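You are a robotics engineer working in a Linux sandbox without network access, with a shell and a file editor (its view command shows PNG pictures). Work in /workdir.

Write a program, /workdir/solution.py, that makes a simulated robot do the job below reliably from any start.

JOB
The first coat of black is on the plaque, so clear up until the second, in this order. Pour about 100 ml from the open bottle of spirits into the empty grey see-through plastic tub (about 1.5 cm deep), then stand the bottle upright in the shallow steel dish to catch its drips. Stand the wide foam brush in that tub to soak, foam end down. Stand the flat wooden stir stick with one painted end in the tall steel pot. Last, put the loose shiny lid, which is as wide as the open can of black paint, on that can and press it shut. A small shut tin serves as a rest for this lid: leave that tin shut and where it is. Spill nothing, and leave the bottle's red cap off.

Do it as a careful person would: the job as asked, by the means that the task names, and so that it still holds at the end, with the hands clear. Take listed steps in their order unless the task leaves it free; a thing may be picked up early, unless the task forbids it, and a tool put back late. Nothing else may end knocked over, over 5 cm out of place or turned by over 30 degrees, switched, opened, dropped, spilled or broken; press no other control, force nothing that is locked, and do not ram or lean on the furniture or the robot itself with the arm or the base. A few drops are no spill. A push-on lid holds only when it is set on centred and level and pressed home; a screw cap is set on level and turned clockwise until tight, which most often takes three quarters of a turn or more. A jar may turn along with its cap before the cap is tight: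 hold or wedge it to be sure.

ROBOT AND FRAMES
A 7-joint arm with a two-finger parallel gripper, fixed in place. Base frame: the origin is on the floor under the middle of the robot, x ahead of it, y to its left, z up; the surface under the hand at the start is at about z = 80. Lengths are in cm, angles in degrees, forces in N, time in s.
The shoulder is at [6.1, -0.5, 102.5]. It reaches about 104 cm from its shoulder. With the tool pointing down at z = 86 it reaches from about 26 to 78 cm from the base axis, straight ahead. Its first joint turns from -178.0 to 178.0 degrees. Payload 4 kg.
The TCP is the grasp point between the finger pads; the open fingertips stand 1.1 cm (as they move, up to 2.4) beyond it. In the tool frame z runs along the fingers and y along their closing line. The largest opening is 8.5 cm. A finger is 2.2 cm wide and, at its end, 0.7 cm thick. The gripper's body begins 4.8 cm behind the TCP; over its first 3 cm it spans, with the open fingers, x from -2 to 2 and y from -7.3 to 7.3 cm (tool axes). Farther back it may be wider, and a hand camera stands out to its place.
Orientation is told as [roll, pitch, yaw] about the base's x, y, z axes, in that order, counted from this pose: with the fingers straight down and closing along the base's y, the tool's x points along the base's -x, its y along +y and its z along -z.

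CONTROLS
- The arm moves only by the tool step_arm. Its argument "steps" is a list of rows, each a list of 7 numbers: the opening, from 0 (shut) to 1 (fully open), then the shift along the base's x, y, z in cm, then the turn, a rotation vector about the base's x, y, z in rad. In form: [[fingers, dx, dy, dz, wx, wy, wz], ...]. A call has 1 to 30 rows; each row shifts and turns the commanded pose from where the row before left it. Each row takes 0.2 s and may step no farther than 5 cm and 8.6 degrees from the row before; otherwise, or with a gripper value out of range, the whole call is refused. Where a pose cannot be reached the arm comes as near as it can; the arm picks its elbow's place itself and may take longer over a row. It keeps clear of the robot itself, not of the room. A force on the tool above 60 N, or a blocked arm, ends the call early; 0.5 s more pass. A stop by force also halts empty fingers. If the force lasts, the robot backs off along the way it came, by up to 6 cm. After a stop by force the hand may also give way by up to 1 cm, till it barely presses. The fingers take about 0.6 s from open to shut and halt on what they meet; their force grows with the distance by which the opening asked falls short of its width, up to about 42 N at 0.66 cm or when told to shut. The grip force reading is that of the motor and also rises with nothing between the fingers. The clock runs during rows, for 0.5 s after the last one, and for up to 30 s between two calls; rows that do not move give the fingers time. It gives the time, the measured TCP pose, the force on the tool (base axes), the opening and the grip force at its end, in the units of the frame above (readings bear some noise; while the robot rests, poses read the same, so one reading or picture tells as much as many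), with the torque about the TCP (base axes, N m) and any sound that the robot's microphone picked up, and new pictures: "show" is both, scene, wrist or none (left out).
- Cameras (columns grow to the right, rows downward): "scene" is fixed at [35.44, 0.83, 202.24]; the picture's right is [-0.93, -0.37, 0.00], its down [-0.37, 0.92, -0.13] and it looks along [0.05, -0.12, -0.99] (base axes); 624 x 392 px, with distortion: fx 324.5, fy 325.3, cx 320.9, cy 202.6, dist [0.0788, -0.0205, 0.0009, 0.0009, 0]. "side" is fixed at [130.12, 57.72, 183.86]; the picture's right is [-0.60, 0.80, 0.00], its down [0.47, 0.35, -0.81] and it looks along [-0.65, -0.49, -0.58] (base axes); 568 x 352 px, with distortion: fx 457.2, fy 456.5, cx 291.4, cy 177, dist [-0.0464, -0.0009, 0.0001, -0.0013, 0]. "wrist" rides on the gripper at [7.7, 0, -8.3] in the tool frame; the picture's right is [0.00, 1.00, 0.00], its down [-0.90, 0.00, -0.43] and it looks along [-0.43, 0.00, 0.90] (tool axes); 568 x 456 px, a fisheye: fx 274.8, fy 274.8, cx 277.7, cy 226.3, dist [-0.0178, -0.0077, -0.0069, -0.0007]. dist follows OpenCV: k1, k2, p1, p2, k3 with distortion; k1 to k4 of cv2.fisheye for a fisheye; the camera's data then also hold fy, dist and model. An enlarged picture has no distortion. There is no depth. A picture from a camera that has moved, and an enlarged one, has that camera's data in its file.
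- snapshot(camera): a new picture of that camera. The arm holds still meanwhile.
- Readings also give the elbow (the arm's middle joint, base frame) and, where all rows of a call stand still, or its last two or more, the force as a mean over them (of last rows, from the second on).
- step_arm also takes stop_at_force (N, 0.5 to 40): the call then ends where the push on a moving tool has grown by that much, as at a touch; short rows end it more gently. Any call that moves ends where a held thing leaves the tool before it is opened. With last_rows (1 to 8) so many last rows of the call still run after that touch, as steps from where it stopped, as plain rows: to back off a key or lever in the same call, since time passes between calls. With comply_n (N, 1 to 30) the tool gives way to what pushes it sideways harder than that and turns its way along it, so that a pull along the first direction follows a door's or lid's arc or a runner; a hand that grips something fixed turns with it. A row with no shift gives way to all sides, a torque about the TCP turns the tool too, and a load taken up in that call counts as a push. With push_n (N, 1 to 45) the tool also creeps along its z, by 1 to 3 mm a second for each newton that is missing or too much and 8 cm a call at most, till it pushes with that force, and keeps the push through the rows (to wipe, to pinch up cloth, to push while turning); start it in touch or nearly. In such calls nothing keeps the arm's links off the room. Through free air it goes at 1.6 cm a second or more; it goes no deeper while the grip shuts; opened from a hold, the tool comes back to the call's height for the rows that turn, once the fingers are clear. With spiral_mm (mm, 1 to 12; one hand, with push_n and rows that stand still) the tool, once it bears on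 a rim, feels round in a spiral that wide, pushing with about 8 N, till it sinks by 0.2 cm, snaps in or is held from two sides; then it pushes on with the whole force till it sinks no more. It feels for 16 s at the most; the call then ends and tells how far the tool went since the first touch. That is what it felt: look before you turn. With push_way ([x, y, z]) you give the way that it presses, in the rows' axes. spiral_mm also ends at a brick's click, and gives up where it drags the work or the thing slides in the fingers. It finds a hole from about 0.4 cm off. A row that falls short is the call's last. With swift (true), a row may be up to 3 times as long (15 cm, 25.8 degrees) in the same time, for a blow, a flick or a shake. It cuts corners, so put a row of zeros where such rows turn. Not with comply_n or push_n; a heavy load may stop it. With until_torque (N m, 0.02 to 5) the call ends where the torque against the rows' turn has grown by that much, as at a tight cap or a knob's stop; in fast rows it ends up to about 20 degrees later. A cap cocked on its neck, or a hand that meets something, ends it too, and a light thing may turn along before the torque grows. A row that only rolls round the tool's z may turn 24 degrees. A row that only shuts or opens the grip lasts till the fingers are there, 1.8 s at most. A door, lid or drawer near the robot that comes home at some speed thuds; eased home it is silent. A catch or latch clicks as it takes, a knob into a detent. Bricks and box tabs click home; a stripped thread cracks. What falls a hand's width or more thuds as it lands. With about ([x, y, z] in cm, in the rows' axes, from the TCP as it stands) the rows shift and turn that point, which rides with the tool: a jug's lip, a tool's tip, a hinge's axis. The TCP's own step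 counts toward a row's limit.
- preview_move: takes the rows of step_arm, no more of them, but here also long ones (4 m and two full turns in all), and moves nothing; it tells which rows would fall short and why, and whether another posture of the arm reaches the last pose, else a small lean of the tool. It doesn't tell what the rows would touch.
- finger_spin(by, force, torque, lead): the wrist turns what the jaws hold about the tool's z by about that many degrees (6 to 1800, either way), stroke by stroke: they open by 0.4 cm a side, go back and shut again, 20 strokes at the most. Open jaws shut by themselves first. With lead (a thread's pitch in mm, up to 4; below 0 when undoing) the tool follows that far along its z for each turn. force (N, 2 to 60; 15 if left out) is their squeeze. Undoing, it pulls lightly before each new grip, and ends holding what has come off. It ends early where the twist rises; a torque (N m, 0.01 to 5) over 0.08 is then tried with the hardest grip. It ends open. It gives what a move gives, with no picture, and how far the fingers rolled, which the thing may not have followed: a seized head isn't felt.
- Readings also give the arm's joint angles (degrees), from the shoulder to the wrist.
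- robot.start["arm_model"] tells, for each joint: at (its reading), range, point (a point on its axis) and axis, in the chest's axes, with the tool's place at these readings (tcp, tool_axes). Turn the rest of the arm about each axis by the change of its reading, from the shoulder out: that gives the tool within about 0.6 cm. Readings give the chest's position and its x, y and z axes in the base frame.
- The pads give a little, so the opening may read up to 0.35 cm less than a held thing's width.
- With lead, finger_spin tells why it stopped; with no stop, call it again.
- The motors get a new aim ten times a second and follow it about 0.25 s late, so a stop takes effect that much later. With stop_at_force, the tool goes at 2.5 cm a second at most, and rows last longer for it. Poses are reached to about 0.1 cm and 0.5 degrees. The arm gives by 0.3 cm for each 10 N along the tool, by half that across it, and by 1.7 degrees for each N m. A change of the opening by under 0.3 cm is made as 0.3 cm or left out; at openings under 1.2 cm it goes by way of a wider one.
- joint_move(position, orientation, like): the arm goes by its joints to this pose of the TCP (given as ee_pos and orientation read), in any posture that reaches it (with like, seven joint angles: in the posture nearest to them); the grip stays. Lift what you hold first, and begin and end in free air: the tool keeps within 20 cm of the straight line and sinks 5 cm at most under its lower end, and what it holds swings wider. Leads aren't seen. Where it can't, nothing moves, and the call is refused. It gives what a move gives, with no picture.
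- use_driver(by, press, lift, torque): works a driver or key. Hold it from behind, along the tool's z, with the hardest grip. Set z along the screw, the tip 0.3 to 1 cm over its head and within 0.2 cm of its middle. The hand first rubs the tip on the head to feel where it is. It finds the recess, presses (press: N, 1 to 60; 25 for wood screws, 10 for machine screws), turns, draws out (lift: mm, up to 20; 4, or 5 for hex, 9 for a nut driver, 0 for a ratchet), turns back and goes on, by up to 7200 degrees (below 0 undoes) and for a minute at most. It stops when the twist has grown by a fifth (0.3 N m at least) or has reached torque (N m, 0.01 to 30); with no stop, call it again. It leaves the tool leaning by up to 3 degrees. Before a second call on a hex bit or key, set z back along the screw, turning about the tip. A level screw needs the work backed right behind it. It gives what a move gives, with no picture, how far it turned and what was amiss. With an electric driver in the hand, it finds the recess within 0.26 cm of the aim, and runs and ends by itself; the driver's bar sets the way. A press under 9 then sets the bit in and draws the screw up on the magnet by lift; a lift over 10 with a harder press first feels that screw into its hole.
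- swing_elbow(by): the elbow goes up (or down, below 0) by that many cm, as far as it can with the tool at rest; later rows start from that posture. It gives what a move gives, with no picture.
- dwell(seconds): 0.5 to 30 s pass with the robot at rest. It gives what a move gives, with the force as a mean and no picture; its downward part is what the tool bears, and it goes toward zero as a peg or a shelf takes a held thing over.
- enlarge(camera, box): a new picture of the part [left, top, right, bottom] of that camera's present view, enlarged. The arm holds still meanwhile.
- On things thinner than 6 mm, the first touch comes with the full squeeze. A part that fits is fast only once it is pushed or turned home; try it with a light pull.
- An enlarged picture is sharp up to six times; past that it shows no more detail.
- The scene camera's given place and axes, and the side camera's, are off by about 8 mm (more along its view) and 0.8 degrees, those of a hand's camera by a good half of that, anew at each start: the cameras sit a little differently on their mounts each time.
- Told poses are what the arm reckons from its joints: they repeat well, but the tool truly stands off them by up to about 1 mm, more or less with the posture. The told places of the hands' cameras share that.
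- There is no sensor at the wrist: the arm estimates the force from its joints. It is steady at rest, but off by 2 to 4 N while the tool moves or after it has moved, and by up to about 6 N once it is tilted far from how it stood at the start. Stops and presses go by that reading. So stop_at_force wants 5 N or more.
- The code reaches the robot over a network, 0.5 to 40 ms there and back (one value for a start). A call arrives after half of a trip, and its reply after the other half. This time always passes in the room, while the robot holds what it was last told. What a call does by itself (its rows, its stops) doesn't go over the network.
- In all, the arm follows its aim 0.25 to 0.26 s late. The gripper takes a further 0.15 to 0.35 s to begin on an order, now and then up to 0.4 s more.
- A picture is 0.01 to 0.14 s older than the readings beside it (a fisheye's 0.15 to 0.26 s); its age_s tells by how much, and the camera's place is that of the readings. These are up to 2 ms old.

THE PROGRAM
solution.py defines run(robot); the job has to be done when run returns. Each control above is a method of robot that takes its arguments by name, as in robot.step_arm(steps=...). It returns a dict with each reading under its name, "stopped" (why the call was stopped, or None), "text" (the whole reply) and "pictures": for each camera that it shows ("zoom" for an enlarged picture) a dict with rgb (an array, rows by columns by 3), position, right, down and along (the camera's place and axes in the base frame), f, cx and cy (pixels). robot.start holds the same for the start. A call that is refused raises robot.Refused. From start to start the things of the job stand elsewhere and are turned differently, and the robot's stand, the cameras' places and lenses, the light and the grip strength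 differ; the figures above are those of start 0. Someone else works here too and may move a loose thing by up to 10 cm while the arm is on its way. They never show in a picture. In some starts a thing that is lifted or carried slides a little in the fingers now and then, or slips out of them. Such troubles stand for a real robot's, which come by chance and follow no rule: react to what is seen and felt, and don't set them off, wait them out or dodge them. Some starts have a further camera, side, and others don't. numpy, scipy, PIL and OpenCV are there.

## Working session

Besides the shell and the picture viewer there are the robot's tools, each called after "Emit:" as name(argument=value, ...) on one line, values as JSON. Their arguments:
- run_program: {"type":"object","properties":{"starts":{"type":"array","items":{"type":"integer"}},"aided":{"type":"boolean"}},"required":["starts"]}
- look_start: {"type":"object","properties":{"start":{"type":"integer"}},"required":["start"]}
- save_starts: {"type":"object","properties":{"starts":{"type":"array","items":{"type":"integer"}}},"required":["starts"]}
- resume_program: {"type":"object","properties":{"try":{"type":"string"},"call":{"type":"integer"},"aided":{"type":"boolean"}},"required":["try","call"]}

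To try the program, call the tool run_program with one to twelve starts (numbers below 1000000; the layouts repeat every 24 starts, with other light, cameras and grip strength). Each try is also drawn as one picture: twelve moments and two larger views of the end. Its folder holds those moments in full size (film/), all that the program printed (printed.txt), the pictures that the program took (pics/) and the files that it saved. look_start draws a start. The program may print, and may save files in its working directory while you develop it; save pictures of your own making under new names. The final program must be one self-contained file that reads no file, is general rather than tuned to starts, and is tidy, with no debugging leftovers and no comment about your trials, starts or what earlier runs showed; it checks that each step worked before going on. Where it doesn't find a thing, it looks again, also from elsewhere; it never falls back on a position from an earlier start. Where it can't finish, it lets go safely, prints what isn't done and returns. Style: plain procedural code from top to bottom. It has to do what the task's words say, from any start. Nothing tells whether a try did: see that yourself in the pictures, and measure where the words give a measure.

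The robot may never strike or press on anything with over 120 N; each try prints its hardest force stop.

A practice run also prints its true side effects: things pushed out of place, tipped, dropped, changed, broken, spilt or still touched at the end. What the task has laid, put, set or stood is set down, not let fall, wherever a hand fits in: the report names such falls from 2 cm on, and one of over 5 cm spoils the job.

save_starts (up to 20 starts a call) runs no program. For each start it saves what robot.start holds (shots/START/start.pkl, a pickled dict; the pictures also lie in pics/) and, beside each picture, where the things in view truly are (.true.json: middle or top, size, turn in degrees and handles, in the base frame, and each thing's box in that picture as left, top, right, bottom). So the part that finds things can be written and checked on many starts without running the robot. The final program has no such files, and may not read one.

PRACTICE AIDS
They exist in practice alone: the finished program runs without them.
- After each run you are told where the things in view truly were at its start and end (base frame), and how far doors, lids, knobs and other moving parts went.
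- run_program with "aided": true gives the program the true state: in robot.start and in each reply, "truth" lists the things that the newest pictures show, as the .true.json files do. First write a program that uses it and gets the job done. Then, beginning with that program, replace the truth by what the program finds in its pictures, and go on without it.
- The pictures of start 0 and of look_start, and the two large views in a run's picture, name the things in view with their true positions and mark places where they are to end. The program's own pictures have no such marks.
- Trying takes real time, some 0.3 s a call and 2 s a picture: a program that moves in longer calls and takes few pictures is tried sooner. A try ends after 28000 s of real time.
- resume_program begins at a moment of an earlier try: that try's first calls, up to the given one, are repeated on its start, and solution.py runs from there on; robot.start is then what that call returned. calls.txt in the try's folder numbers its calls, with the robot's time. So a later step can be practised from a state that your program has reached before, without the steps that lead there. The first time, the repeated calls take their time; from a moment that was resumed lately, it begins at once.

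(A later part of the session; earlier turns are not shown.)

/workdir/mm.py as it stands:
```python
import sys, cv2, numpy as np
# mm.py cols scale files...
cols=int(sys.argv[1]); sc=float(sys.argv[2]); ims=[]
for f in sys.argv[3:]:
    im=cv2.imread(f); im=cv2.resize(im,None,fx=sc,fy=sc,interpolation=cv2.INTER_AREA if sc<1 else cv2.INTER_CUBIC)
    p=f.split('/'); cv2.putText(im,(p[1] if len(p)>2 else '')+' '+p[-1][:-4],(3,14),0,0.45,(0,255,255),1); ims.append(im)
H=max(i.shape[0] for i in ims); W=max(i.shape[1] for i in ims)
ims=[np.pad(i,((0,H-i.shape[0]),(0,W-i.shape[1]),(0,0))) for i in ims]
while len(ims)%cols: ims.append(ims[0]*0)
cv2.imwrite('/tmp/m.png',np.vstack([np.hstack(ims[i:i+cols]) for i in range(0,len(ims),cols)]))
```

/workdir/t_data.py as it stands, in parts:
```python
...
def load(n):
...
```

Emit:
run_program(starts=[50,57,58,59,60,61,62,63,64,65,66,68], aided=true)

```text
start 50: the program ran to its end; ended at 445 s after 341 calls; force stops 0; side effects: none; picture: runs/027_start50/film.png
truly, at the start (base frame, cm): spirits bottle middle [60.4, 52.6, 92.1], turned 118.0 degrees; rinsing tub middle [64.1, 17.1, 84.7], turned -16.0 degrees; dish top [33.5, 36.2, 80.4], turned -177.0 degrees; wide foam brush middle [53.0, -0.4, 80.8], turned 57.0 degrees; stir stick middle [48.0, 28.6, 80.2], turned 79.0 degrees; brush pot middle [31.8, -12.4, 85.2], turned -108.0 degrees; black enamel can middle [85.1, 6.7, 85.4], turned -48.0 degrees; black enamel can lid middle [38.0, 5.0, 87.9], turned -90.0 degrees; turntable tray middle [58.4, -33.9, 85.1], turned to -0.0 degrees (shut 0.0, open 360.0); small enamel tin middle [38.0, 5.0, 83.5], turned -90.0 degrees; wide foam brush head middle [57.6, 6.5, 81.1]
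truly, at the end (base frame, cm): spirits bottle middle [33.5, 36.1, 92.5], turned 82.0 degrees; rinsing tub middle [64.1, 17.1, 84.7], turned -16.0 degrees; dish top [33.5, 36.2, 80.4], turned -177.0 degrees; wide foam brush middle [66.9, 20.3, 90.0], turned -130.0 degrees; stir stick middle [32.3, -17.2, 93.1], turned 95.0 degrees; brush pot middle [31.8, -12.4, 85.2], turned -108.0 degrees; black enamel can middle [85.2, 6.7, 85.4], turned -48.0 degrees; black enamel can lid middle [85.2, 6.7, 90.8], turned -37.0 degrees; wide foam brush head middle [63.6, 16.5, 83.3]; paint can key middle [100.0, 19.8, 80.3], turned -90.0 degrees; half-painted plaque middle [78.7, -31.0, 82.8], turned -68.0 degrees; scrap pine board middle [79.9, -30.1, 80.9], turned -68.0 degrees
truly, parts that move: turntable tray turns from 0 (shut) to 360 (open) degrees: -0 at the start, -0 to -0 on the way, -0 at the end

start 57: the program ran to its end; ended at 350 s after 257 calls; force stops 0; side effects: none; picture: runs/027_start57/film.png
truly, at the start (base frame, cm): spirits bottle middle [60.8, -28.0, 92.1], turned -126.0 degrees; rinsing tub middle [48.1, -38.2, 84.7], turned -46.0 degrees; dish top [40.4, -2.3, 80.4], turned 102.0 degrees; wide foam brush middle [33.1, -50.4, 80.8], turned 33.0 degrees; stir stick middle [48.8, -18.8, 80.2], turned 52.0 degrees; brush pot middle [-0.3, -35.7, 85.2], turned -108.0 degrees; black enamel can middle [53.8, -52.7, 85.4], turned 109.0 degrees; black enamel can lid middle [23.3, -30.4, 87.9], turned -135.0 degrees; small enamel tin middle [23.3, -30.4, 83.5], turned -135.0 degrees; wide foam brush head middle [40.1, -45.8, 81.2]; steel parts dish middle [40.4, -2.3, 82.0], turned 102.0 degrees
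truly, at the end (base frame, cm): spirits bottle middle [40.4, -2.3, 92.5], turned -117.0 degrees; rinsing tub middle [48.1, -38.2, 84.7], turned -46.0 degrees; wide foam brush middle [50.2, -37.7, 92.3], turned -170.0 degrees; stir stick middle [-5.0, -37.4, 93.1], turned 19.0 degrees; brush pot middle [-0.4, -35.8, 85.2], turned -109.0 degrees; black enamel can middle [53.9, -52.7, 85.4], turned 109.0 degrees; black enamel can lid middle [53.9, -52.7, 90.8], turned -151.0 degrees; wide foam brush head middle [49.3, -37.8, 84.0]; paint can key middle [77.7, -63.7, 80.3], turned -135.0 degrees; lid middle [23.4, -30.4, 87.3], turned -135.0 degrees; small enamel tin middle [23.4, -30.4, 83.5], turned -135.0 degrees
truly, parts that move: desk fan vanes turns from 0 (shut) to 180 (open) degrees: 0 at the start, 0 to 0 on the way, 0 at the end; desk fan speed dial turns from 0 (shut) to 120 (open) degrees: 0 at the start, 0 to 0 on the way, 0 at the end; turntable tray turns from 0 (shut) to 360 (open) degrees: -0 at the start, -0 to -0 on the way, -0 at the end

start 58: the program ran to its end; ended at 344 s after 266 calls; force stops 0; side effects: none; picture: runs/027_start58/film.png
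truly, at the start (base frame, cm): spirits bottle middle [59.4, 39.5, 92.1], turned -84.0 degrees; rinsing tub middle [66.9, 20.0, 84.7], turned -85.0 degrees; dish top [25.8, 48.5, 80.4], turned -4.0 degrees; wide foam brush middle [59.4, -8.3, 80.8], turned -20.0 degrees; stir stick middle [49.3, 17.9, 80.2], turned 103.0 degrees; brush pot middle [34.8, -39.3, 85.2], turned -34.0 degrees; black enamel can middle [76.2, 0.8, 85.4], turned 80.0 degrees; black enamel can lid middle [38.0, -5.0, 87.9], turned -90.0 degrees; small enamel tin middle [38.0, -5.0, 83.5], turned -90.0 degrees
truly, at the end (base frame, cm): spirits bottle middle [25.3, 48.2, 92.5], turned 25.0 degrees; rinsing tub middle [66.8, 19.9, 84.8], turned -85.0 degrees; wide foam brush middle [68.1, 22.3, 91.8], turned -124.0 degrees; stir stick middle [33.7, -43.5, 95.1], turned 75.0 degrees; brush pot middle [34.7, -39.5, 85.2], turned -33.0 degrees; black enamel can middle [76.3, 0.8, 85.4], turned 80.0 degrees; black enamel can lid middle [76.3, 0.8, 90.8], turned -55.0 degrees; wide foam brush head middle [67.2, 20.9, 83.6]; paint can key middle [100.0, 9.8, 80.3], turned -90.0 degrees; lid middle [38.0, -5.0, 87.3], turned -90.0 degrees
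truly, parts that move: turntable tray turns from 0 (shut) to 360 (open) degrees: -0 at the start, -0 to -0 on the way, -0 at the end

start 59: the program ran to its end; ended at 363 s after 282 calls; force stops 0; side effects: none; picture: runs/027_start59/film.png
truly, at the start (base frame, cm): spirits bottle middle [63.9, -15.2, 92.1], turned 78.0 degrees; rinsing tub middle [50.0, -34.1, 84.7], turned -94.0 degrees; dish top [42.5, 5.6, 80.4], turned -31.0 degrees; wide foam brush middle [28.1, -44.4, 80.8], turned -169.0 degrees; stir stick middle [45.3, -19.8, 80.2], turned -135.0 degrees; brush pot middle [4.0, -31.0, 85.2], turned 35.0 degrees; black enamel can middle [57.9, -60.3, 85.4], turned 123.0 degrees; steel parts dish middle [42.5, 5.6, 82.0], turned -31.0 degrees; black enamel can lid middle [23.3, -30.4, 87.9], turned -135.0 degrees
truly, at the end (base frame, cm): spirits bottle middle [42.7, 5.5, 92.5], turned 84.0 degrees; rinsing tub middle [50.0, -34.1, 84.7], turned -94.0 degrees; wide foam brush middle [54.2, -33.2, 90.0], turned -166.0 degrees; stir stick middle [0.4, -33.1, 95.1], turned 31.0 degrees; brush pot middle [4.0, -31.0, 85.2], turned 35.0 degrees; black enamel can middle [58.1, -60.5, 85.4], turned 123.0 degrees; black enamel can lid middle [58.1, -60.5, 90.8], turned -39.0 degrees; paint can key middle [77.7, -63.7, 80.3], turned -135.0 degrees; wide foam brush head middle [49.4, -34.4, 83.3]
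truly, parts that move: desk fan speed dial turns from 0 (shut) to 120 (open) degrees: 0 at the start, 0 to 0 on the way, 0 at the end; left table drawer slides from 0 (shut) to 320 (open) mm: 0 at the start, 0 to 0 on the way, 0 at the end; middle table drawer slides from 0 (shut) to 320 (open) mm: 0 at the start, 0 to 0 on the way, 0 at the end; turntable tray turns from 0 (shut) to 360 (open) degrees: -0 at the start, -0 to -0 on the way, -0 at the end

start 60: the program ran to its end; ended at 369 s after 283 calls; force stops 0; side effects: none; picture: runs/027_start60/film.png
truly, at the start (base frame, cm): spirits bottle middle [61.4, -10.9, 92.1], turned -81.0 degrees; rinsing tub middle [61.7, -39.1, 84.7], turned 134.0 degrees; dish top [32.9, -15.3, 80.4], turned -63.0 degrees; wide foam brush middle [25.9, -51.0, 80.8], turned -174.0 degrees; stir stick middle [46.0, -29.8, 80.2], turned 64.0 degrees; brush pot middle [2.3, -61.1, 85.2], turned -85.0 degrees; black enamel can middle [60.1, -62.9, 85.4], turned -88.0 degrees; black enamel can lid middle [23.3, -37.5, 87.9], turned -135.0 degrees; small enamel tin middle [23.3, -37.5, 83.5], turned -135.0 degrees; wide foam brush head middle [17.6, -51.9, 81.1]
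truly, at the end (base frame, cm): spirits bottle middle [32.8, -15.4, 92.5], turned -127.0 degrees; rinsing tub middle [61.7, -39.1, 84.7], turned 134.0 degrees; dish top [32.9, -15.3, 80.4], turned -63.0 degrees; wide foam brush middle [66.3, -38.1, 90.6], turned -167.0 degrees; stir stick middle [-2.3, -62.8, 93.1], turned 21.0 degrees; brush pot middle [2.3, -61.1, 85.2], turned -85.0 degrees; black enamel can middle [60.2, -63.0, 85.4], turned -88.0 degrees; black enamel can lid middle [60.2, -63.0, 90.8], turned -146.0 degrees; wide foam brush head middle [61.9, -39.1, 83.5]; paint can key middle [77.7, -70.8, 80.3], turned -135.0 degrees
truly, parts that move: turntable tray turns from 0 (shut) to 360 (open) degrees: -0 at the start, -0 to -0 on the way, -0 at the end

start 61: the program ran to its end; ended at 390 s after 287 calls; force stops 0; side effects: none; picture: runs/027_start61/film.png
truly, at the start (base frame, cm): spirits bottle middle [70.4, -11.9, 92.1], turned 44.0 degrees; rinsing tub middle [62.0, -36.7, 84.7], turned -90.0 degrees; dish top [50.1, 0.4, 80.4], turned -83.0 degrees; wide foam brush middle [42.0, -50.4, 80.8], turned -121.0 degrees; stir stick middle [48.8, -23.3, 80.2], turned -135.0 degrees; brush pot middle [16.4, -50.2, 85.2], turned 25.0 degrees; black enamel can middle [56.1, -59.0, 85.4], turned -138.0 degrees; black enamel can lid middle [26.9, -33.9, 87.9], turned -135.0 degrees; small enamel tin middle [26.9, -33.9, 83.5], turned -135.0 degrees
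truly, at the end (base frame, cm): spirits bottle middle [50.1, 0.6, 92.5], turned -23.0 degrees; rinsing tub middle [62.0, -36.7, 84.7], turned -90.0 degrees; wide foam brush middle [66.3, -35.8, 90.0], turned -170.0 degrees; stir stick middle [13.1, -53.7, 93.1], turned 47.0 degrees; brush pot middle [16.4, -50.2, 85.2], turned 25.0 degrees; black enamel can middle [56.2, -59.1, 85.4], turned -138.0 degrees; black enamel can lid middle [56.2, -59.1, 90.8], turned -166.0 degrees; wide foam brush head middle [61.4, -36.6, 83.3]; paint can key middle [81.2, -67.3, 80.3], turned -135.0 degrees; lid middle [26.9, -33.9, 87.3], turned -135.0 degrees; small enamel tin middle [26.9, -33.9, 83.5], turned -135.0 degrees
truly, parts that move: turntable tray turns from 0 (shut) to 360 (open) degrees: -0 at the start, -0 to -0 on the way, -0 at the end

start 62: the program ran to its end; ended at 394 s after 308 calls; force stops 0; side effects: none; picture: runs/027_start62/film.png
truly, at the start (base frame, cm): spirits bottle middle [72.3, -20.7, 92.1], turned 38.0 degrees; rinsing tub middle [64.2, -34.2, 84.7], turned 36.0 degrees; dish top [59.9, 16.3, 80.4], turned -134.0 degrees; wide foam brush middle [38.2, -46.3, 80.8], turned 154.0 degrees; stir stick middle [51.6, -25.0, 80.2], turned -151.0 degrees; brush pot middle [11.5, -39.4, 85.2], turned 176.0 degrees; black enamel can middle [61.2, -61.1, 85.4], turned -120.0 degrees; black enamel can lid middle [26.9, -33.9, 87.9], turned -135.0 degrees; small enamel tin middle [26.9, -33.9, 83.5], turned -135.0 degrees; wide foam brush head middle [30.7, -42.7, 81.1]; lid middle [74.2, -3.5, 81.1], turned -135.0 degrees
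truly, at the end (base frame, cm): spirits bottle middle [60.1, 16.4, 92.5], turned 77.0 degrees; rinsing tub middle [64.2, -34.2, 84.7], turned 36.0 degrees; dish top [59.9, 16.3, 80.4], turned -134.0 degrees; wide foam brush middle [66.5, -34.2, 92.3], turned 175.0 degrees; stir stick middle [8.1, -42.8, 93.1], turned 44.0 degrees; brush pot middle [11.5, -39.4, 85.2], turned 176.0 degrees; black enamel can middle [61.4, -61.2, 85.4], turned -120.0 degrees; black enamel can lid middle [61.4, -61.2, 90.8], turned -84.0 degrees; paint can key middle [81.2, -67.3, 80.3], turned -135.0 degrees; wide foam brush head middle [65.6, -34.1, 84.0]
truly, parts that move: left table drawer slides from 0 (shut) to 320 (open) mm: 0 at the start, 0 to 0 on the way, 0 at the end; turntable tray turns from 0 (shut) to 360 (open) degrees: -0 at the start, -0 to -0 on the way, -0 at the end

start 63: the program ran to its end; ended at 352 s after 260 calls; force stops 0; side effects: none; picture: runs/027_start63/film.png
truly, at the start (base frame, cm): spirits bottle middle [82.6, -8.0, 92.1], turned 179.0 degrees; rinsing tub middle [66.5, -18.8, 84.7], turned 158.0 degrees; dish top [60.7, 18.2, 80.4], turned -46.0 degrees; wide foam brush middle [44.0, -36.6, 80.8], turned 99.0 degrees; stir stick middle [48.0, -23.1, 80.2], turned -61.0 degrees; brush pot middle [5.3, -59.0, 85.2], turned -45.0 degrees; black enamel can middle [66.6, -60.2, 85.4], turned 119.0 degrees; black enamel can lid middle [30.4, -30.4, 87.9], turned -135.0 degrees; wide foam brush head middle [42.7, -28.4, 81.1]; small enamel tin middle [30.4, -30.4, 83.5], turned -135.0 degrees
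truly, at the end (base frame, cm): spirits bottle middle [60.8, 18.3, 92.5], turned -171.0 degrees; rinsing tub middle [66.5, -18.8, 84.7], turned 158.0 degrees; dish top [60.7, 18.2, 80.4], turned -46.0 degrees; wide foam brush middle [68.9, -16.6, 91.9], turned -137.0 degrees; stir stick middle [1.8, -62.4, 93.2], turned 44.0 degrees; brush pot middle [5.3, -59.1, 85.2], turned -45.0 degrees; black enamel can middle [66.8, -60.4, 85.4], turned 119.0 degrees; black enamel can lid middle [66.8, -60.4, 90.8], turned -154.0 degrees; paint can key middle [84.8, -63.7, 80.3], turned -135.0 degrees
truly, parts that move: left table drawer slides from 0 (shut) to 320 (open) mm: 0 at the start, 0 to 0 on the way, 0 at the end; turntable tray turns from 0 (shut) to 360 (open) degrees: -0 at the start, -0 to -0 on the way, -0 at the end

start 64: the program ran to its end; ended at 366 s after 262 calls; force stops 0; side effects: none; picture: runs/027_start64/film.png
truly, at the start (base frame, cm): spirits bottle middle [72.6, -6.0, 92.1], turned 36.0 degrees; rinsing tub middle [59.8, -30.7, 84.7], turned -107.0 degrees; dish top [44.9, -9.8, 80.4], turned 63.0 degrees; wide foam brush middle [47.4, -42.4, 80.8], turned 125.0 degrees; stir stick middle [52.3, -19.8, 80.2], turned -135.0 degrees; brush pot middle [2.6, -38.4, 85.2], turned 179.0 degrees; black enamel can middle [63.9, -60.8, 85.4], turned -27.0 degrees; black enamel can lid middle [30.4, -30.4, 87.9], turned -135.0 degrees; small enamel tin middle [30.4, -30.4, 83.5], turned -135.0 degrees; wide foam brush head middle [42.7, -35.5, 81.1]
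truly, at the end (base frame, cm): spirits bottle middle [44.9, -9.8, 92.5], turned -3.0 degrees; rinsing tub middle [59.8, -30.7, 84.7], turned -107.0 degrees; wide foam brush middle [64.1, -30.4, 90.0], turned -175.0 degrees; stir stick middle [-1.9, -40.3, 93.1], turned 23.0 degrees; brush pot middle [2.6, -38.4, 85.2], turned 179.0 degrees; black enamel can middle [64.0, -60.9, 85.4], turned -27.0 degrees; black enamel can lid middle [64.0, -60.9, 90.8], turned -174.0 degrees; paint can key middle [84.8, -63.7, 80.3], turned -135.0 degrees; wide foam brush head middle [59.2, -30.8, 83.3]; half-painted plaque middle [33.8, -84.6, 82.8], turned -113.0 degrees; scrap pine board middle [35.3, -84.8, 80.9], turned -113.0 degrees
truly, parts that move: turntable tray turns from 0 (shut) to 360 (open) degrees: -0 at the start, -0 to -0 on the way, -0 at the end

start 65: the program ran to its end; ended at 781 s after 666 calls; force stops 0; side effects: none; picture: runs/027_start65/film.png
truly, at the start (base frame, cm): spirits bottle middle [68.7, -18.2, 92.1], turned -60.0 degrees; rinsing tub middle [51.6, -35.1, 84.7], turned -23.0 degrees; dish top [54.9, -1.6, 80.4], turned 131.0 degrees; wide foam brush middle [44.7, -54.4, 80.8], turned -169.0 degrees; stir stick middle [45.3, -26.9, 80.2], turned -135.0 degrees; brush pot middle [0.8, -38.7, 85.2], turned -46.0 degrees; black enamel can middle [63.4, -63.8, 85.4], turned -146.0 degrees; steel parts dish middle [54.9, -1.6, 82.0], turned 131.0 degrees
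truly, at the end (base frame, cm): spirits bottle middle [55.2, -2.2, 92.5], turned -61.0 degrees; rinsing tub middle [51.6, -35.1, 84.7], turned -23.0 degrees; dish top [54.9, -1.6, 80.4], turned 131.0 degrees; wide foam brush middle [55.9, -34.9, 89.9], turned -179.0 degrees; stir stick middle [-3.7, -40.3, 93.2], turned 20.0 degrees; brush pot middle [0.8, -38.7, 85.2], turned -46.0 degrees; black enamel can middle [63.4, -63.8, 85.4], turned -146.0 degrees
truly, parts that move: desk fan vanes turns from 0 (shut) to 180 (open) degrees: 0 at the start, 0 to 0 on the way, 0 at the end; turntable tray turns from 0 (shut) to 360 (open) degrees: -0 at the start, -0 to -0 on the way, -0 at the end; left table drawer slides from 0 (shut) to 320 (open) mm: 0 at the start, 0 to 0 on the way, 0 at the end

start 66: the program ran to its end; ended at 378 s after 274 calls; force stops 0; side effects: none; picture: runs/027_start66/film.png
truly, at the start (base frame, cm): spirits bottle middle [47.7, 35.7, 92.1], turned -12.0 degrees; rinsing tub middle [55.0, 1.8, 84.7], turned 178.0 degrees; dish top [26.6, 13.1, 80.4], turned 22.0 degrees; wide foam brush middle [53.7, -24.9, 80.8], turned -114.0 degrees; stir stick middle [46.0, 13.0, 80.2], turned -90.0 degrees; brush pot middle [25.4, -27.0, 85.2], turned -156.0 degrees; black enamel can middle [72.3, -10.6, 85.4], turned 168.0 degrees; steel parts dish middle [26.6, 13.1, 82.0], turned 22.0 degrees; black enamel can lid middle [38.0, -10.0, 87.9], turned -90.0 degrees; small enamel tin middle [38.0, -10.0, 83.5], turned -90.0 degrees
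truly, at the end (base frame, cm): spirits bottle middle [26.4, 13.2, 92.5], turned -34.0 degrees; rinsing tub middle [55.2, 2.4, 84.7], turned -179.0 degrees; wide foam brush middle [56.3, 4.1, 92.4], turned -124.0 degrees; stir stick middle [23.0, -31.2, 93.2], turned 59.0 degrees; brush pot middle [25.4, -27.0, 85.2], turned -156.0 degrees; black enamel can middle [72.3, -10.6, 85.4], turned 168.0 degrees; black enamel can lid middle [72.3, -10.6, 90.8], turned -65.0 degrees; wide foam brush head middle [56.0, 3.7, 84.0]; lid middle [38.0, -10.0, 87.3], turned -90.0 degrees; paint can key middle [100.0, 4.8, 80.3], turned -90.0 degrees; small enamel tin middle [38.0, -10.0, 83.5], turned -90.0 degrees; half-painted plaque middle [78.7, -46.0, 82.8], turned -68.0 degrees; scrap pine board middle [79.9, -45.1, 80.9], turned -68.0 degrees
truly, parts that move: turntable tray turns from 0 (shut) to 360 (open) degrees: -0 at the start, -0 to -0 on the way, -0 at the end

start 68: the program ran to its end; ended at 716 s after 581 calls; force stops 0; side effects: stir stick on the floor; picture: runs/027_start68/film.png
truly, at the start (base frame, cm): spirits bottle middle [62.3, 20.6, 92.1], turned 177.0 degrees; rinsing tub middle [61.6, 1.1, 84.7], turned 0.0 degrees; dish top [33.9, 33.9, 80.4], turned 135.0 degrees; wide foam brush middle [56.1, -24.8, 81.8], turned -41.0 degrees; stir stick middle [52.8, 22.3, 80.2], turned 88.0 degrees; brush pot middle [30.9, -40.2, 85.2], turned 109.0 degrees; black enamel can middle [75.7, -1.9, 85.4], turned 87.0 degrees; black enamel can lid middle [38.0, -10.0, 87.9], turned -90.0 degrees; small enamel tin middle [38.0, -10.0, 83.5], turned -90.0 degrees; steel parts dish middle [33.9, 33.9, 82.0], turned 135.0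 degrees
truly, at the end (base frame, cm): spirits bottle middle [34.1, 33.5, 92.5], turned -69.0 degrees; rinsing tub middle [61.7, 1.1, 84.7], turned -1.0 degrees; wide foam brush middle [63.2, 1.8, 92.5], turned 99.0 degrees; stir stick middle [-45.3, -59.6, 0.2], turned -7.0 degrees; brush pot middle [30.9, -40.2, 85.2], turned 109.0 degrees; black enamel can middle [75.7, -1.9, 85.4], turned 87.0 degrees
truly, parts that move: turntable tray turns from 0 (shut) to 360 (open) degrees: 0.1 at the start, 0.1 to 0.1 on the way, 0.1 at the end
```

```bash
cd /workdir
cat > sum.sh <<'EOF'
for d in "$@"; do echo "== $d"; grep -v "^  pour\|^plan\|^  hold\|peeked\|^{\|^done\|^bottle stands\|^in hand\|^lowered" $d/out.txt | sed 's/array//g; s/  */ /g; s/\([0-9]\.[0-9][0-9]\)[0-9]*/\1/g; s/^stands \([a-z]*\) \([0-9.]*\).*tip/\1 \2/' | cut -c1-130 | uniq -c | sed 's/^ *1 //' | tr '\n' '|'; echo; done
EOF
sh sum.sh runs/027*
```

```text
== runs/027_start50
poured 102 fill 366 line 1.37|poured 102 fill 349 line 1.49|poured 103 fill 336 line 1.63|Trying to stand the brush in the tub: the arm refuses a change of posture.|brush 0.76 [-2.08 -2.4 0.66]|stick 0.75 [-0.25 3.42 0.85]|lid in hand [([-0.1 , 0.04]), ([ 0.1 , -0.09])]|can at press [0.03 0.01]|press 0.03 19 snap [ 0.02 0.01 -0.15] [-4.6, 2.9, 18.1]|All done.|
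== runs/027_start57
poured 102 fill 389 line None|brush 0.44 [-2.45 -0.6 0.78]|stick 0.82 [3.35 1.09 0.86]|lid in hand [([ 0.05, -0.11]), ([ 0.04, -0.03])]|can at press [ 0.01 -0.01]|press 0.05 19 snap [ 0. 0.01 -0.1 ] [-4.3, 6.2, 18.6]|All done.|
== runs/027_start58
poured 101 fill 332 line 2.01|brush 0.52 [-1.66 -2.17 1.23]|stick 0.93 [-0.17 -0.4 0.68]|lid in hand [([-0.48, -0.04]), ([-0.02, -0. ])]|can at press [ 0.08 -0.02]|press 0.02 19 snap [ 0.03 0.03 -0.13] [-6.2, -1.3, 19.2]|All done.|
== runs/027_start59
poured 104 fill 285 line 1.78|brush 0.8 [-3.09 -0.97 1.12]|stick 0.69 [-1. -0.5 0.65]|lid in hand [([0.25, 0.15]), ([-0.02, 0.07])]|can at press [ 0.02 -0.03]|press 0.15 19 snap [ 0.1 -0.12 -0.03] [-4.1, 3.7, 17.5]|All done.|
== runs/027_start60
poured 104 fill 375 line 1.66|Trying to stand the brush in the tub: a move ended early (stopped in row 5: the held thing left the tool; the commanded pose is no|brush 0.72 [-1.56 -0.41 0.63]|stick 0.81 [2.76 1.15 0.33]|lid in hand [([-0.04, 0.29]), ([0. , 0.1])]|can at press [ 0.01 -0.02]|press -0.09 19 snap [ 0.01 -0.03 -0.27] [-5.6, 4.7, 17.6]|All done.|
== runs/027_start61
poured 102 fill 339 line None|Trying to stand the brush in the tub: a move ended early (stopped in row 5: the held thing left the tool; the commanded pose is no|brush 0.77 [-2.81 -0.61 0.85]|stick 0.56 [2.25 2.33 0.69]|lid in hand [([-0. , 0.02]), ([-0.14, 0.06])]|can at press [ 0.01 -0. ]|press 0.08 19 snap [ 0.03 -0.05 -0.1 ] [-3.1, 4.5, 18.2]|All done.|
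== runs/027_start62
poured 102 fill 304 line None|brush 0.35 [-5.35 0.2 0.27]|Trying to stand the stick in the pot: a move ended early (stopped in row 8: the held thing left the tool; the commanded pose is no|Trying to stand the stick in the pot: a change of posture ended early (the held thing left the tool; the commanded pose is now the|stick 0.44 [2.24 2.54 0.77]|lid in hand [([0.12, 0.08]), ([ 0.15, -0.02])]|can at press [0.01 0.02]|press 0.02 19 snap [ 0.1 -0.16 -0.15] [-2.3, 2.0, 16.8]|All done.|
== runs/027_start63
poured 104 fill 323 line 1.85|brush 0.83 [0.18 0.07 0.76]|stick 0.76 [2.25 2.31 0.59]|lid in hand [([0.01, 0.35]), ([0.04, 0.14])]|can at press [-0. 0.01]|press 0.02 19 snap [ 0.11 -0.13 -0.18] [-5.0, 2.6, 17.4]|All done.|
== runs/027_start64
poured 102 fill 368 line 1.82|brush 0.68 [-3.09 -0.54 0.87]|stick 0.44 [3.03 1.47 0.58]|lid in hand [([-0.03, 0.14]), ([-0.14, 0.09])]|can at press [ 0.01 -0. ]|press 0.03 19 snap [ 0.05 -0.05 -0.16] [-4.6, 5.2, 17.7]|All done.|
== runs/027_start65
poured 103 fill 316 line 1.32|poured 102 fill 300 line 1.45|poured 105 fill 285 line 1.68|brush 0.62 [-2.78 -0.11 0.77]|Trying to stand the stick in the pot: the stick has slipped from the fingers.|      7 Trying to stand the stick in the pot: the stick is not to be seen.|Not done: stand the stick in the pot; shut the can.|
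== runs/027_start66
poured 102 fill 342 line 1.75|brush 0.44 [ 0.31 0.1 -0.48]|stick 0.63 [1.71 3.22 0.88]|lid in hand [([0.18, 0.18]), ([0.03, 0.1 ])]|can at press [ 0.02 -0.01]|press -0.03 19 snap [-0.01 0. -0.2 ] [-6.2, 1.9, 18.6]|All done.|
== runs/027_start68
poured 105 fill 296 line 1.94|brush 0.36 [ 2.82 3.25 -0.36]|Trying to stand the stick in the pot: a change of posture ended early (the held thing left the tool; the commanded pose is now the|      7 Trying to stand the stick in the pot: the stick is not to be seen.|Not done: stand the stick in the pot; shut the can.|
```

```bash
cd /workdir && for d in 024_start50 027_start50 027_start65 027_start58 027_start57 027_start61 027_start62 024_start52; do ls runs/$d/pics/*zoom.png | head -1; done > /tmp/l; python mm.py 4 0.85 $(cat /tmp/l); cat /tmp/l | tr '\n' ' '
```

```text
runs/024_start50/pics/128_zoom.png runs/027_start50/pics/132_zoom.png runs/027_start65/pics/132_zoom.png runs/027_start58/pics/136_zoom.png runs/027_start57/pics/123_zoom.png runs/027_start61/pics/133_zoom.png runs/027_start62/pics/136_zoom.png runs/024_start52/pics/128_zoom.png 
```

View /tmp/m.png

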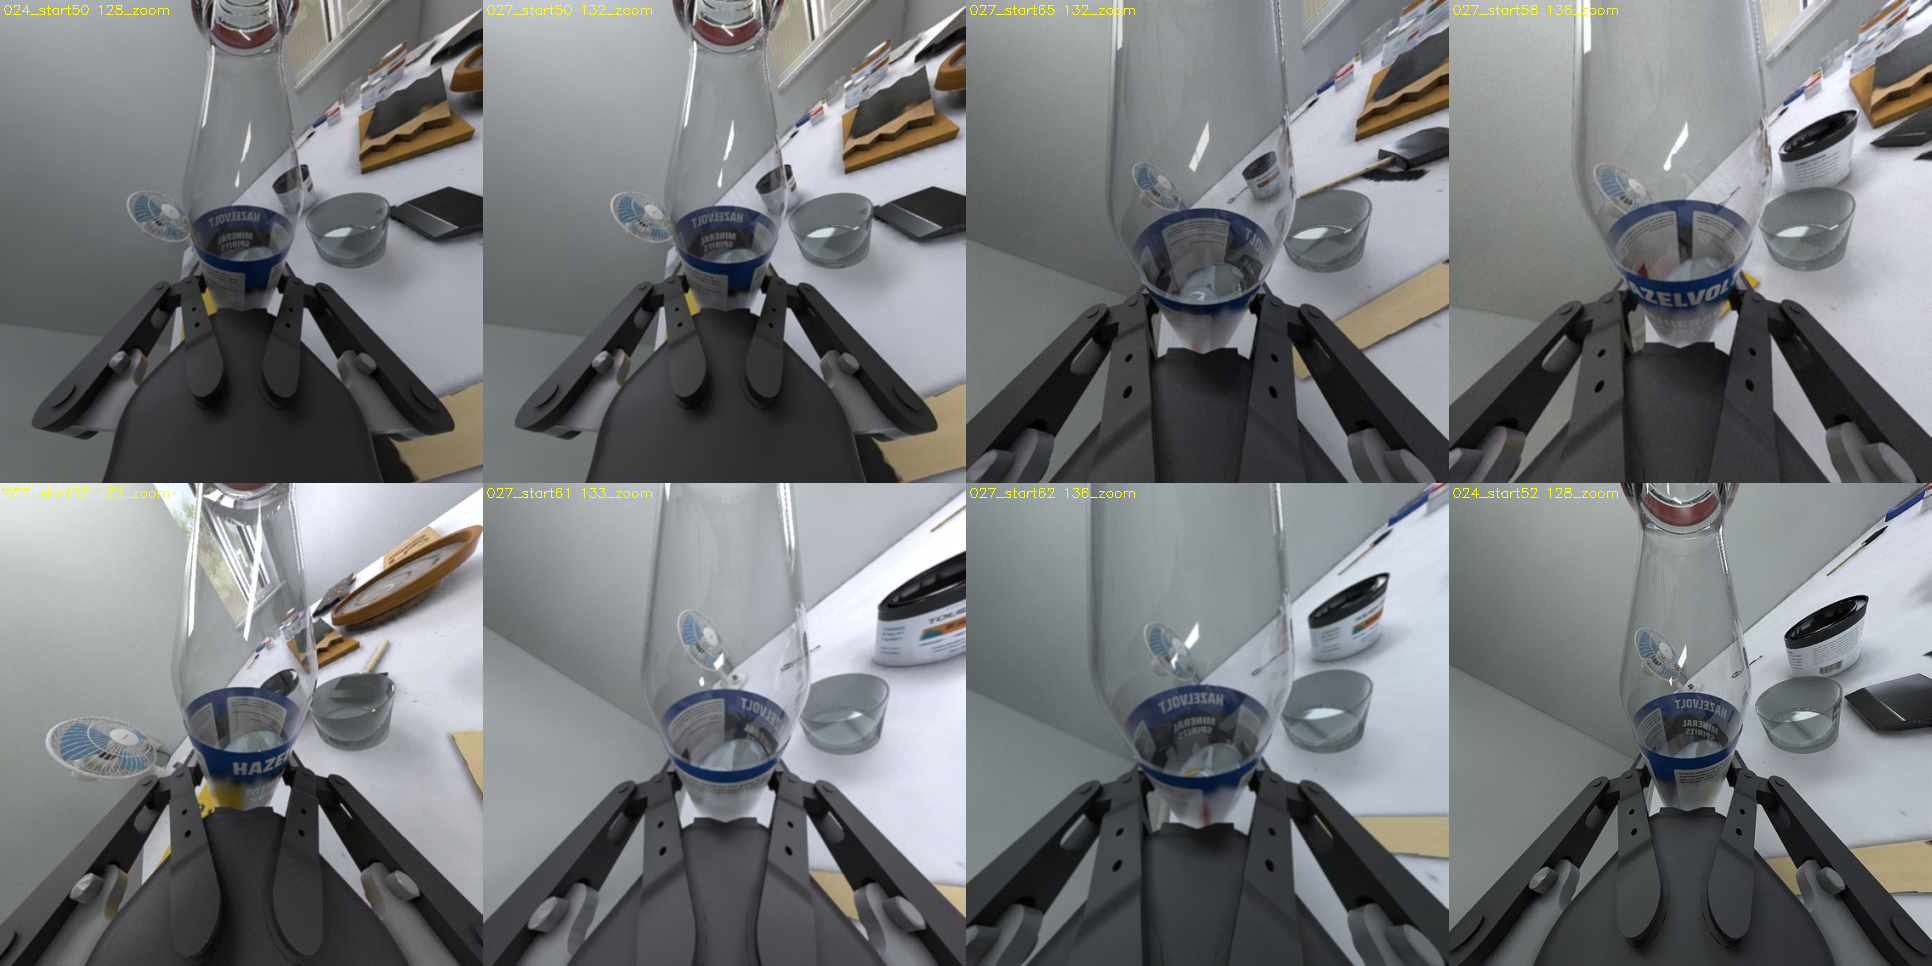

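```bash
cd /workdir && for f in $(cat /tmp/l | head -3) runs/024_start53/pics/302_zoom.png $(ls runs/023_start64/pics/*zoom.png); do python - $f <<'EOF'
import sys,json,cv2
f=sys.argv[1]; c=json.load(open(f[:-4]+'.json')); print(f,cv2.imread(f).shape,{k:c[k] for k in ('f','cx','cy','along')})
EOF
done; grep -n enlarge runs/027_start50/calls.txt | head -3; python - <<'EOF'
import pickle,sys
sys.path.insert(0,'/workdir')
from dev import *
for r in (64,):
    D=pickle.load(open(f'/workdir/runs/023_start{r}/data.pkl','rb'))
    for l in D['log']:
        if l[0]=='enlarge': print(l[1].get('text')[:400])
EOF
```

```text
runs/024_start50/pics/128_zoom.png (568, 568, 3) {'f': 132.4, 'cx': 283.8, 'cy': 283.8, 'along': [0.8523, -0.0067, -0.523]}
runs/027_start50/pics/132_zoom.png (568, 568, 3) {'f': 132.4, 'cx': 283.8, 'cy': 283.8, 'along': [0.8537, -0.0027, -0.5207]}
runs/027_start65/pics/132_zoom.png (568, 568, 3) {'f': 132.4, 'cx': 283.8, 'cy': 283.8, 'along': [0.7015, -0.487, -0.5203]}
runs/024_start53/pics/302_zoom.png (568, 568, 3) {'f': 704.1, 'cx': 287.8, 'cy': 123.2, 'along': [0.106, -0.1241, -0.9866]}
runs/023_start64/pics/132_zoom.png (568, 568, 3) {'f': 132.4, 'cx': 283.8, 'cy': 283.8, 'along': [0.6311, -0.5705, -0.5256]}
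runs/023_start64/pics/160_zoom.png (568, 568, 3) {'f': 468.0, 'cx': -62.4, 'cy': 555.1, 'along': [0.1064, -0.2298, -0.9674]}
113:113 148.4 s enlarge
147:147 189.6 s enlarge
177:177 226.9 s enlarge
0.48 times; it has an f, cx and cy of its own
1.70 times; it has an f, cx and cy of its own
```

```bash
cd /workdir && for s in 68 62 60 61; do echo == $s; awk '/^# grip \(.(stick|brush)/{buf=""; n=0} {buf=buf"\n"$0} /left the tool/{print buf; buf=""}' runs/027_start$s/spy.txt | grep -v "^REF\|^$" | cut -c1-150; done; echo == 65; awk '/^# grip \(.stick/{p=1} p&&n++<16' runs/027_start65/spy.txt | grep -v "^REF" | cut -c1-150; grep "in hand stick\|lowered stick" runs/027_start65/out.txt
```

```text
== 68
# grip ('stick',)
198 step_arm t=252.2 p=[52.73, 18.28, 82.46] o=[-0.1, 0.0, -92.2] F=[0.73, 0.39, -0.53] gap=2.73 g=17.5 q=[20, 40, -2, 92, 2, 48, 65]  
199 step_arm t=254.3 p=[52.63, 18.18, 96.5] o=[-0.1, 0.0, -92.2] F=[1.2, 0.6, -1.2] gap=2.73 g=17.9 q=[19, 30, -4, 82, 2, 68, 65]  
200 joint_move t=256.4 p=[56.38, 19.61, 111.51] o=[17.2, 6.8, -91.2] F=[2.4, 0.7, 0.2] gap=2.69 g=17.8 q=[18, 18, -5, 75, 2, 68, 65]  
201 joint_move t=259.8 p=[53.24, -20.09, 119.48] o=[28.9, -32.9, -114.0] F=[-0.3, 1.5, -1.7] gap=2.69 g=17.5 q=[-2, 11, -1, 82, 41, 73, 68]  
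202 joint_move t=262.5 p=[31.77, -43.65, 138.16] o=[64.9, -69.7, -167.8] F=[-2.3, -0.3, -4.2] gap=2.69 g=15.7 q=[-20, 4, 4, 89, 82, 78, 70]  
203 joint_move t=263.8 p=[32.69, -43.93, 132.04] o=[54.4, -73.4, -157.8] F=[-1.3, -0.1, -3.8] gap=2.24 g=0.1 q=[-19, 7, 5, 96, 82, 77, 65] the held th
== 62
# grip ('stick',)
198 step_arm t=252.8 p=[53.37, -23.96, 82.39] o=[-0.1, 0.0, 29.1] F=[0.75, 0.57, 0.06] gap=2.69 g=9.7 q=[-25, 43, 3, 86, -2, 51, -122]  
199 step_arm t=254.9 p=[53.35, -23.95, 96.56] o=[-0.1, 0.0, 29.1] F=[1.4, 0.7, -0.7] gap=2.16 g=0.1 q=[-24, 33, 5, 75, -3, 71, -122] stopped in row 8:
# grip ('stick',)
219 step_arm t=273.8 p=[53.95, -25.07, 82.4] o=[0.0, 0.0, 23.6] F=[1.11, -0.09, 0.54] gap=2.72 g=10.4 q=[-28, 44, -1, 84, 1, 52, -130]  
220 step_arm t=275.9 p=[53.92, -25.02, 96.57] o=[0.0, 0.1, 23.6] F=[1.5, 0.0, -0.3] gap=2.72 g=10.4 q=[-28, 35, -2, 73, 1, 72, -129]  
221 joint_move t=280.0 p=[38.91, -35.76, 103.25] o=[24.1, 11.9, 92.8] F=[0.4, 0.3, 0.2] gap=2.16 g=0.1 q=[-35, 34, -3, 69, 24, 92, -60] the held thing
== 60
# grip ('brush',)
149 step_arm t=186.7 p=[30.33, -50.58, 82.53] o=[0.0, 35.0, 6.3] F=[0.62, -0.33, -1.73] gap=1.08 g=42.6 q=[-50, 61, -3, 58, -149, -84, 45]  
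150 step_arm t=188.1 p=[30.29, -50.57, 90.06] o=[0.1, 35.0, 6.3] F=[0.0, -2.1, -3.8] gap=0.0 g=31.9 q=[-51, 56, -4, 54, -149, -92, 49] stopped in row 
== 61
# grip ('brush',)
151 step_arm t=193.0 p=[44.42, -46.35, 82.64] o=[0.1, 35.0, 59.7] F=[0.7, -0.84, 1.41] gap=1.09 g=23.9 q=[-33, 52, 1, 80, -137, -56, 66]  
152 step_arm t=194.3 p=[44.32, -46.36, 90.12] o=[0.1, 35.0, 59.7] F=[0.1, 0.5, 0.5] gap=0.0 g=16.7 q=[-34, 45, -1, 77, -139, -63, 72] stopped in row 5
== 65
# grip ('stick',)
262 step_arm t=323.6 p=[50.87, -21.23, 82.39] o=[-0.2, 0.0, 45.0] F=[0.38, -0.68, -0.41] gap=2.69 g=13.4 q=[-25, 40, 1, 94, 0, 46, -109]  
263 step_arm t=325.7 p=[50.86, -21.21, 96.54] o=[-0.2, 0.0, 45.0] F=[0.6, -1.6, -1.0] gap=2.69 g=13.6 q=[-24, 29, 2, 83, -1, 68, -108]  
264 joint_move t=327.4 p=[50.24, -20.94, 116.61] o=[-11.3, -4.4, 45.4] F=[-0.1, -1.8, 0.6] gap=2.69 g=13.8 q=[-23, 15, 4, 68, -2, 85, -108]  
265 joint_move t=332.6 p=[20.37, -37.21, 112.33] o=[38.5, 6.0, 121.1] F=[1.9, -0.6, -1.2] gap=2.69 g=14.0 q=[-38, 11, 3, 92, 38, 86, -26]  
266 joint_move t=338.1 p=[-2.29, -40.49, 120.19] o=[-0.3, -77.5, -150.0] F=[3.8, 0.1, -1.0] gap=2.69 g=13.2 q=[-52, 7, 3, 117, 77, 87, 56]  
267 dwell t=339.1 p=[-2.28, -40.49, 120.19] o=[-0.2, -77.5, -150.1] F=[3.8, 0.07, -0.92] gap=2.69 g=13.3 q=[-52, 7, 3, 117, 77, 87, 56]  
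273 step_arm t=340.5 p=[-2.31, -40.43, 117.39] o=[-0.3, -74.3, -149.6] F=[3.1, 1.0, -0.5] gap=2.69 g=13.9 q=[-53, 7, 3, 118, 75, 84, 55]  
274 step_arm t=343.4 p=[-2.27, -40.49, 111.19] o=[0.3, -74.1, -150.2] F=[0.6, -0.1, 0.8] gap=2.04 g=0.1 q=[-56, 14, 0, 125, 76, 81, 42] stopped in row
275 step_arm t=346.9 p=[-2.3, -40.45, 103.8] o=[0.1, -74.1, -150.1] F=[0.4, -2.5, 1.0] gap=2.04 g=0.0 q=[-55, 25, 1, 130, 79, 77, 26]  
# recover 
276 dwell t=347.9 p=[-2.3, -40.46, 103.83] o=[0.3, -74.1, -150.3] F=[0.37, -2.51, 1.04] gap=2.04 g=0.0 q=[-55, 24, 1, 130, 79, 77, 26]  
# stand_long ('stick',)
# approach ('stick',)
# find ('stick',)
277 dwell t=348.9 p=[-2.3, -40.46, 103.82] o=[0.3, -74.1, -150.2] F=[0.37, -2.5, 1.04] gap=2.04 g=0.0 q=[-55, 25, 1, 130, 79, 77, 26]  
in hand stick 0.6 {'middle': array([ 7.95, -0.  ,  2.04]), 'along': array([ 1.  , -0.  ,  0.01])} [8.03 0.04 2.64] [ 1.   -0.    0.07]
lowered stick 0.38
```

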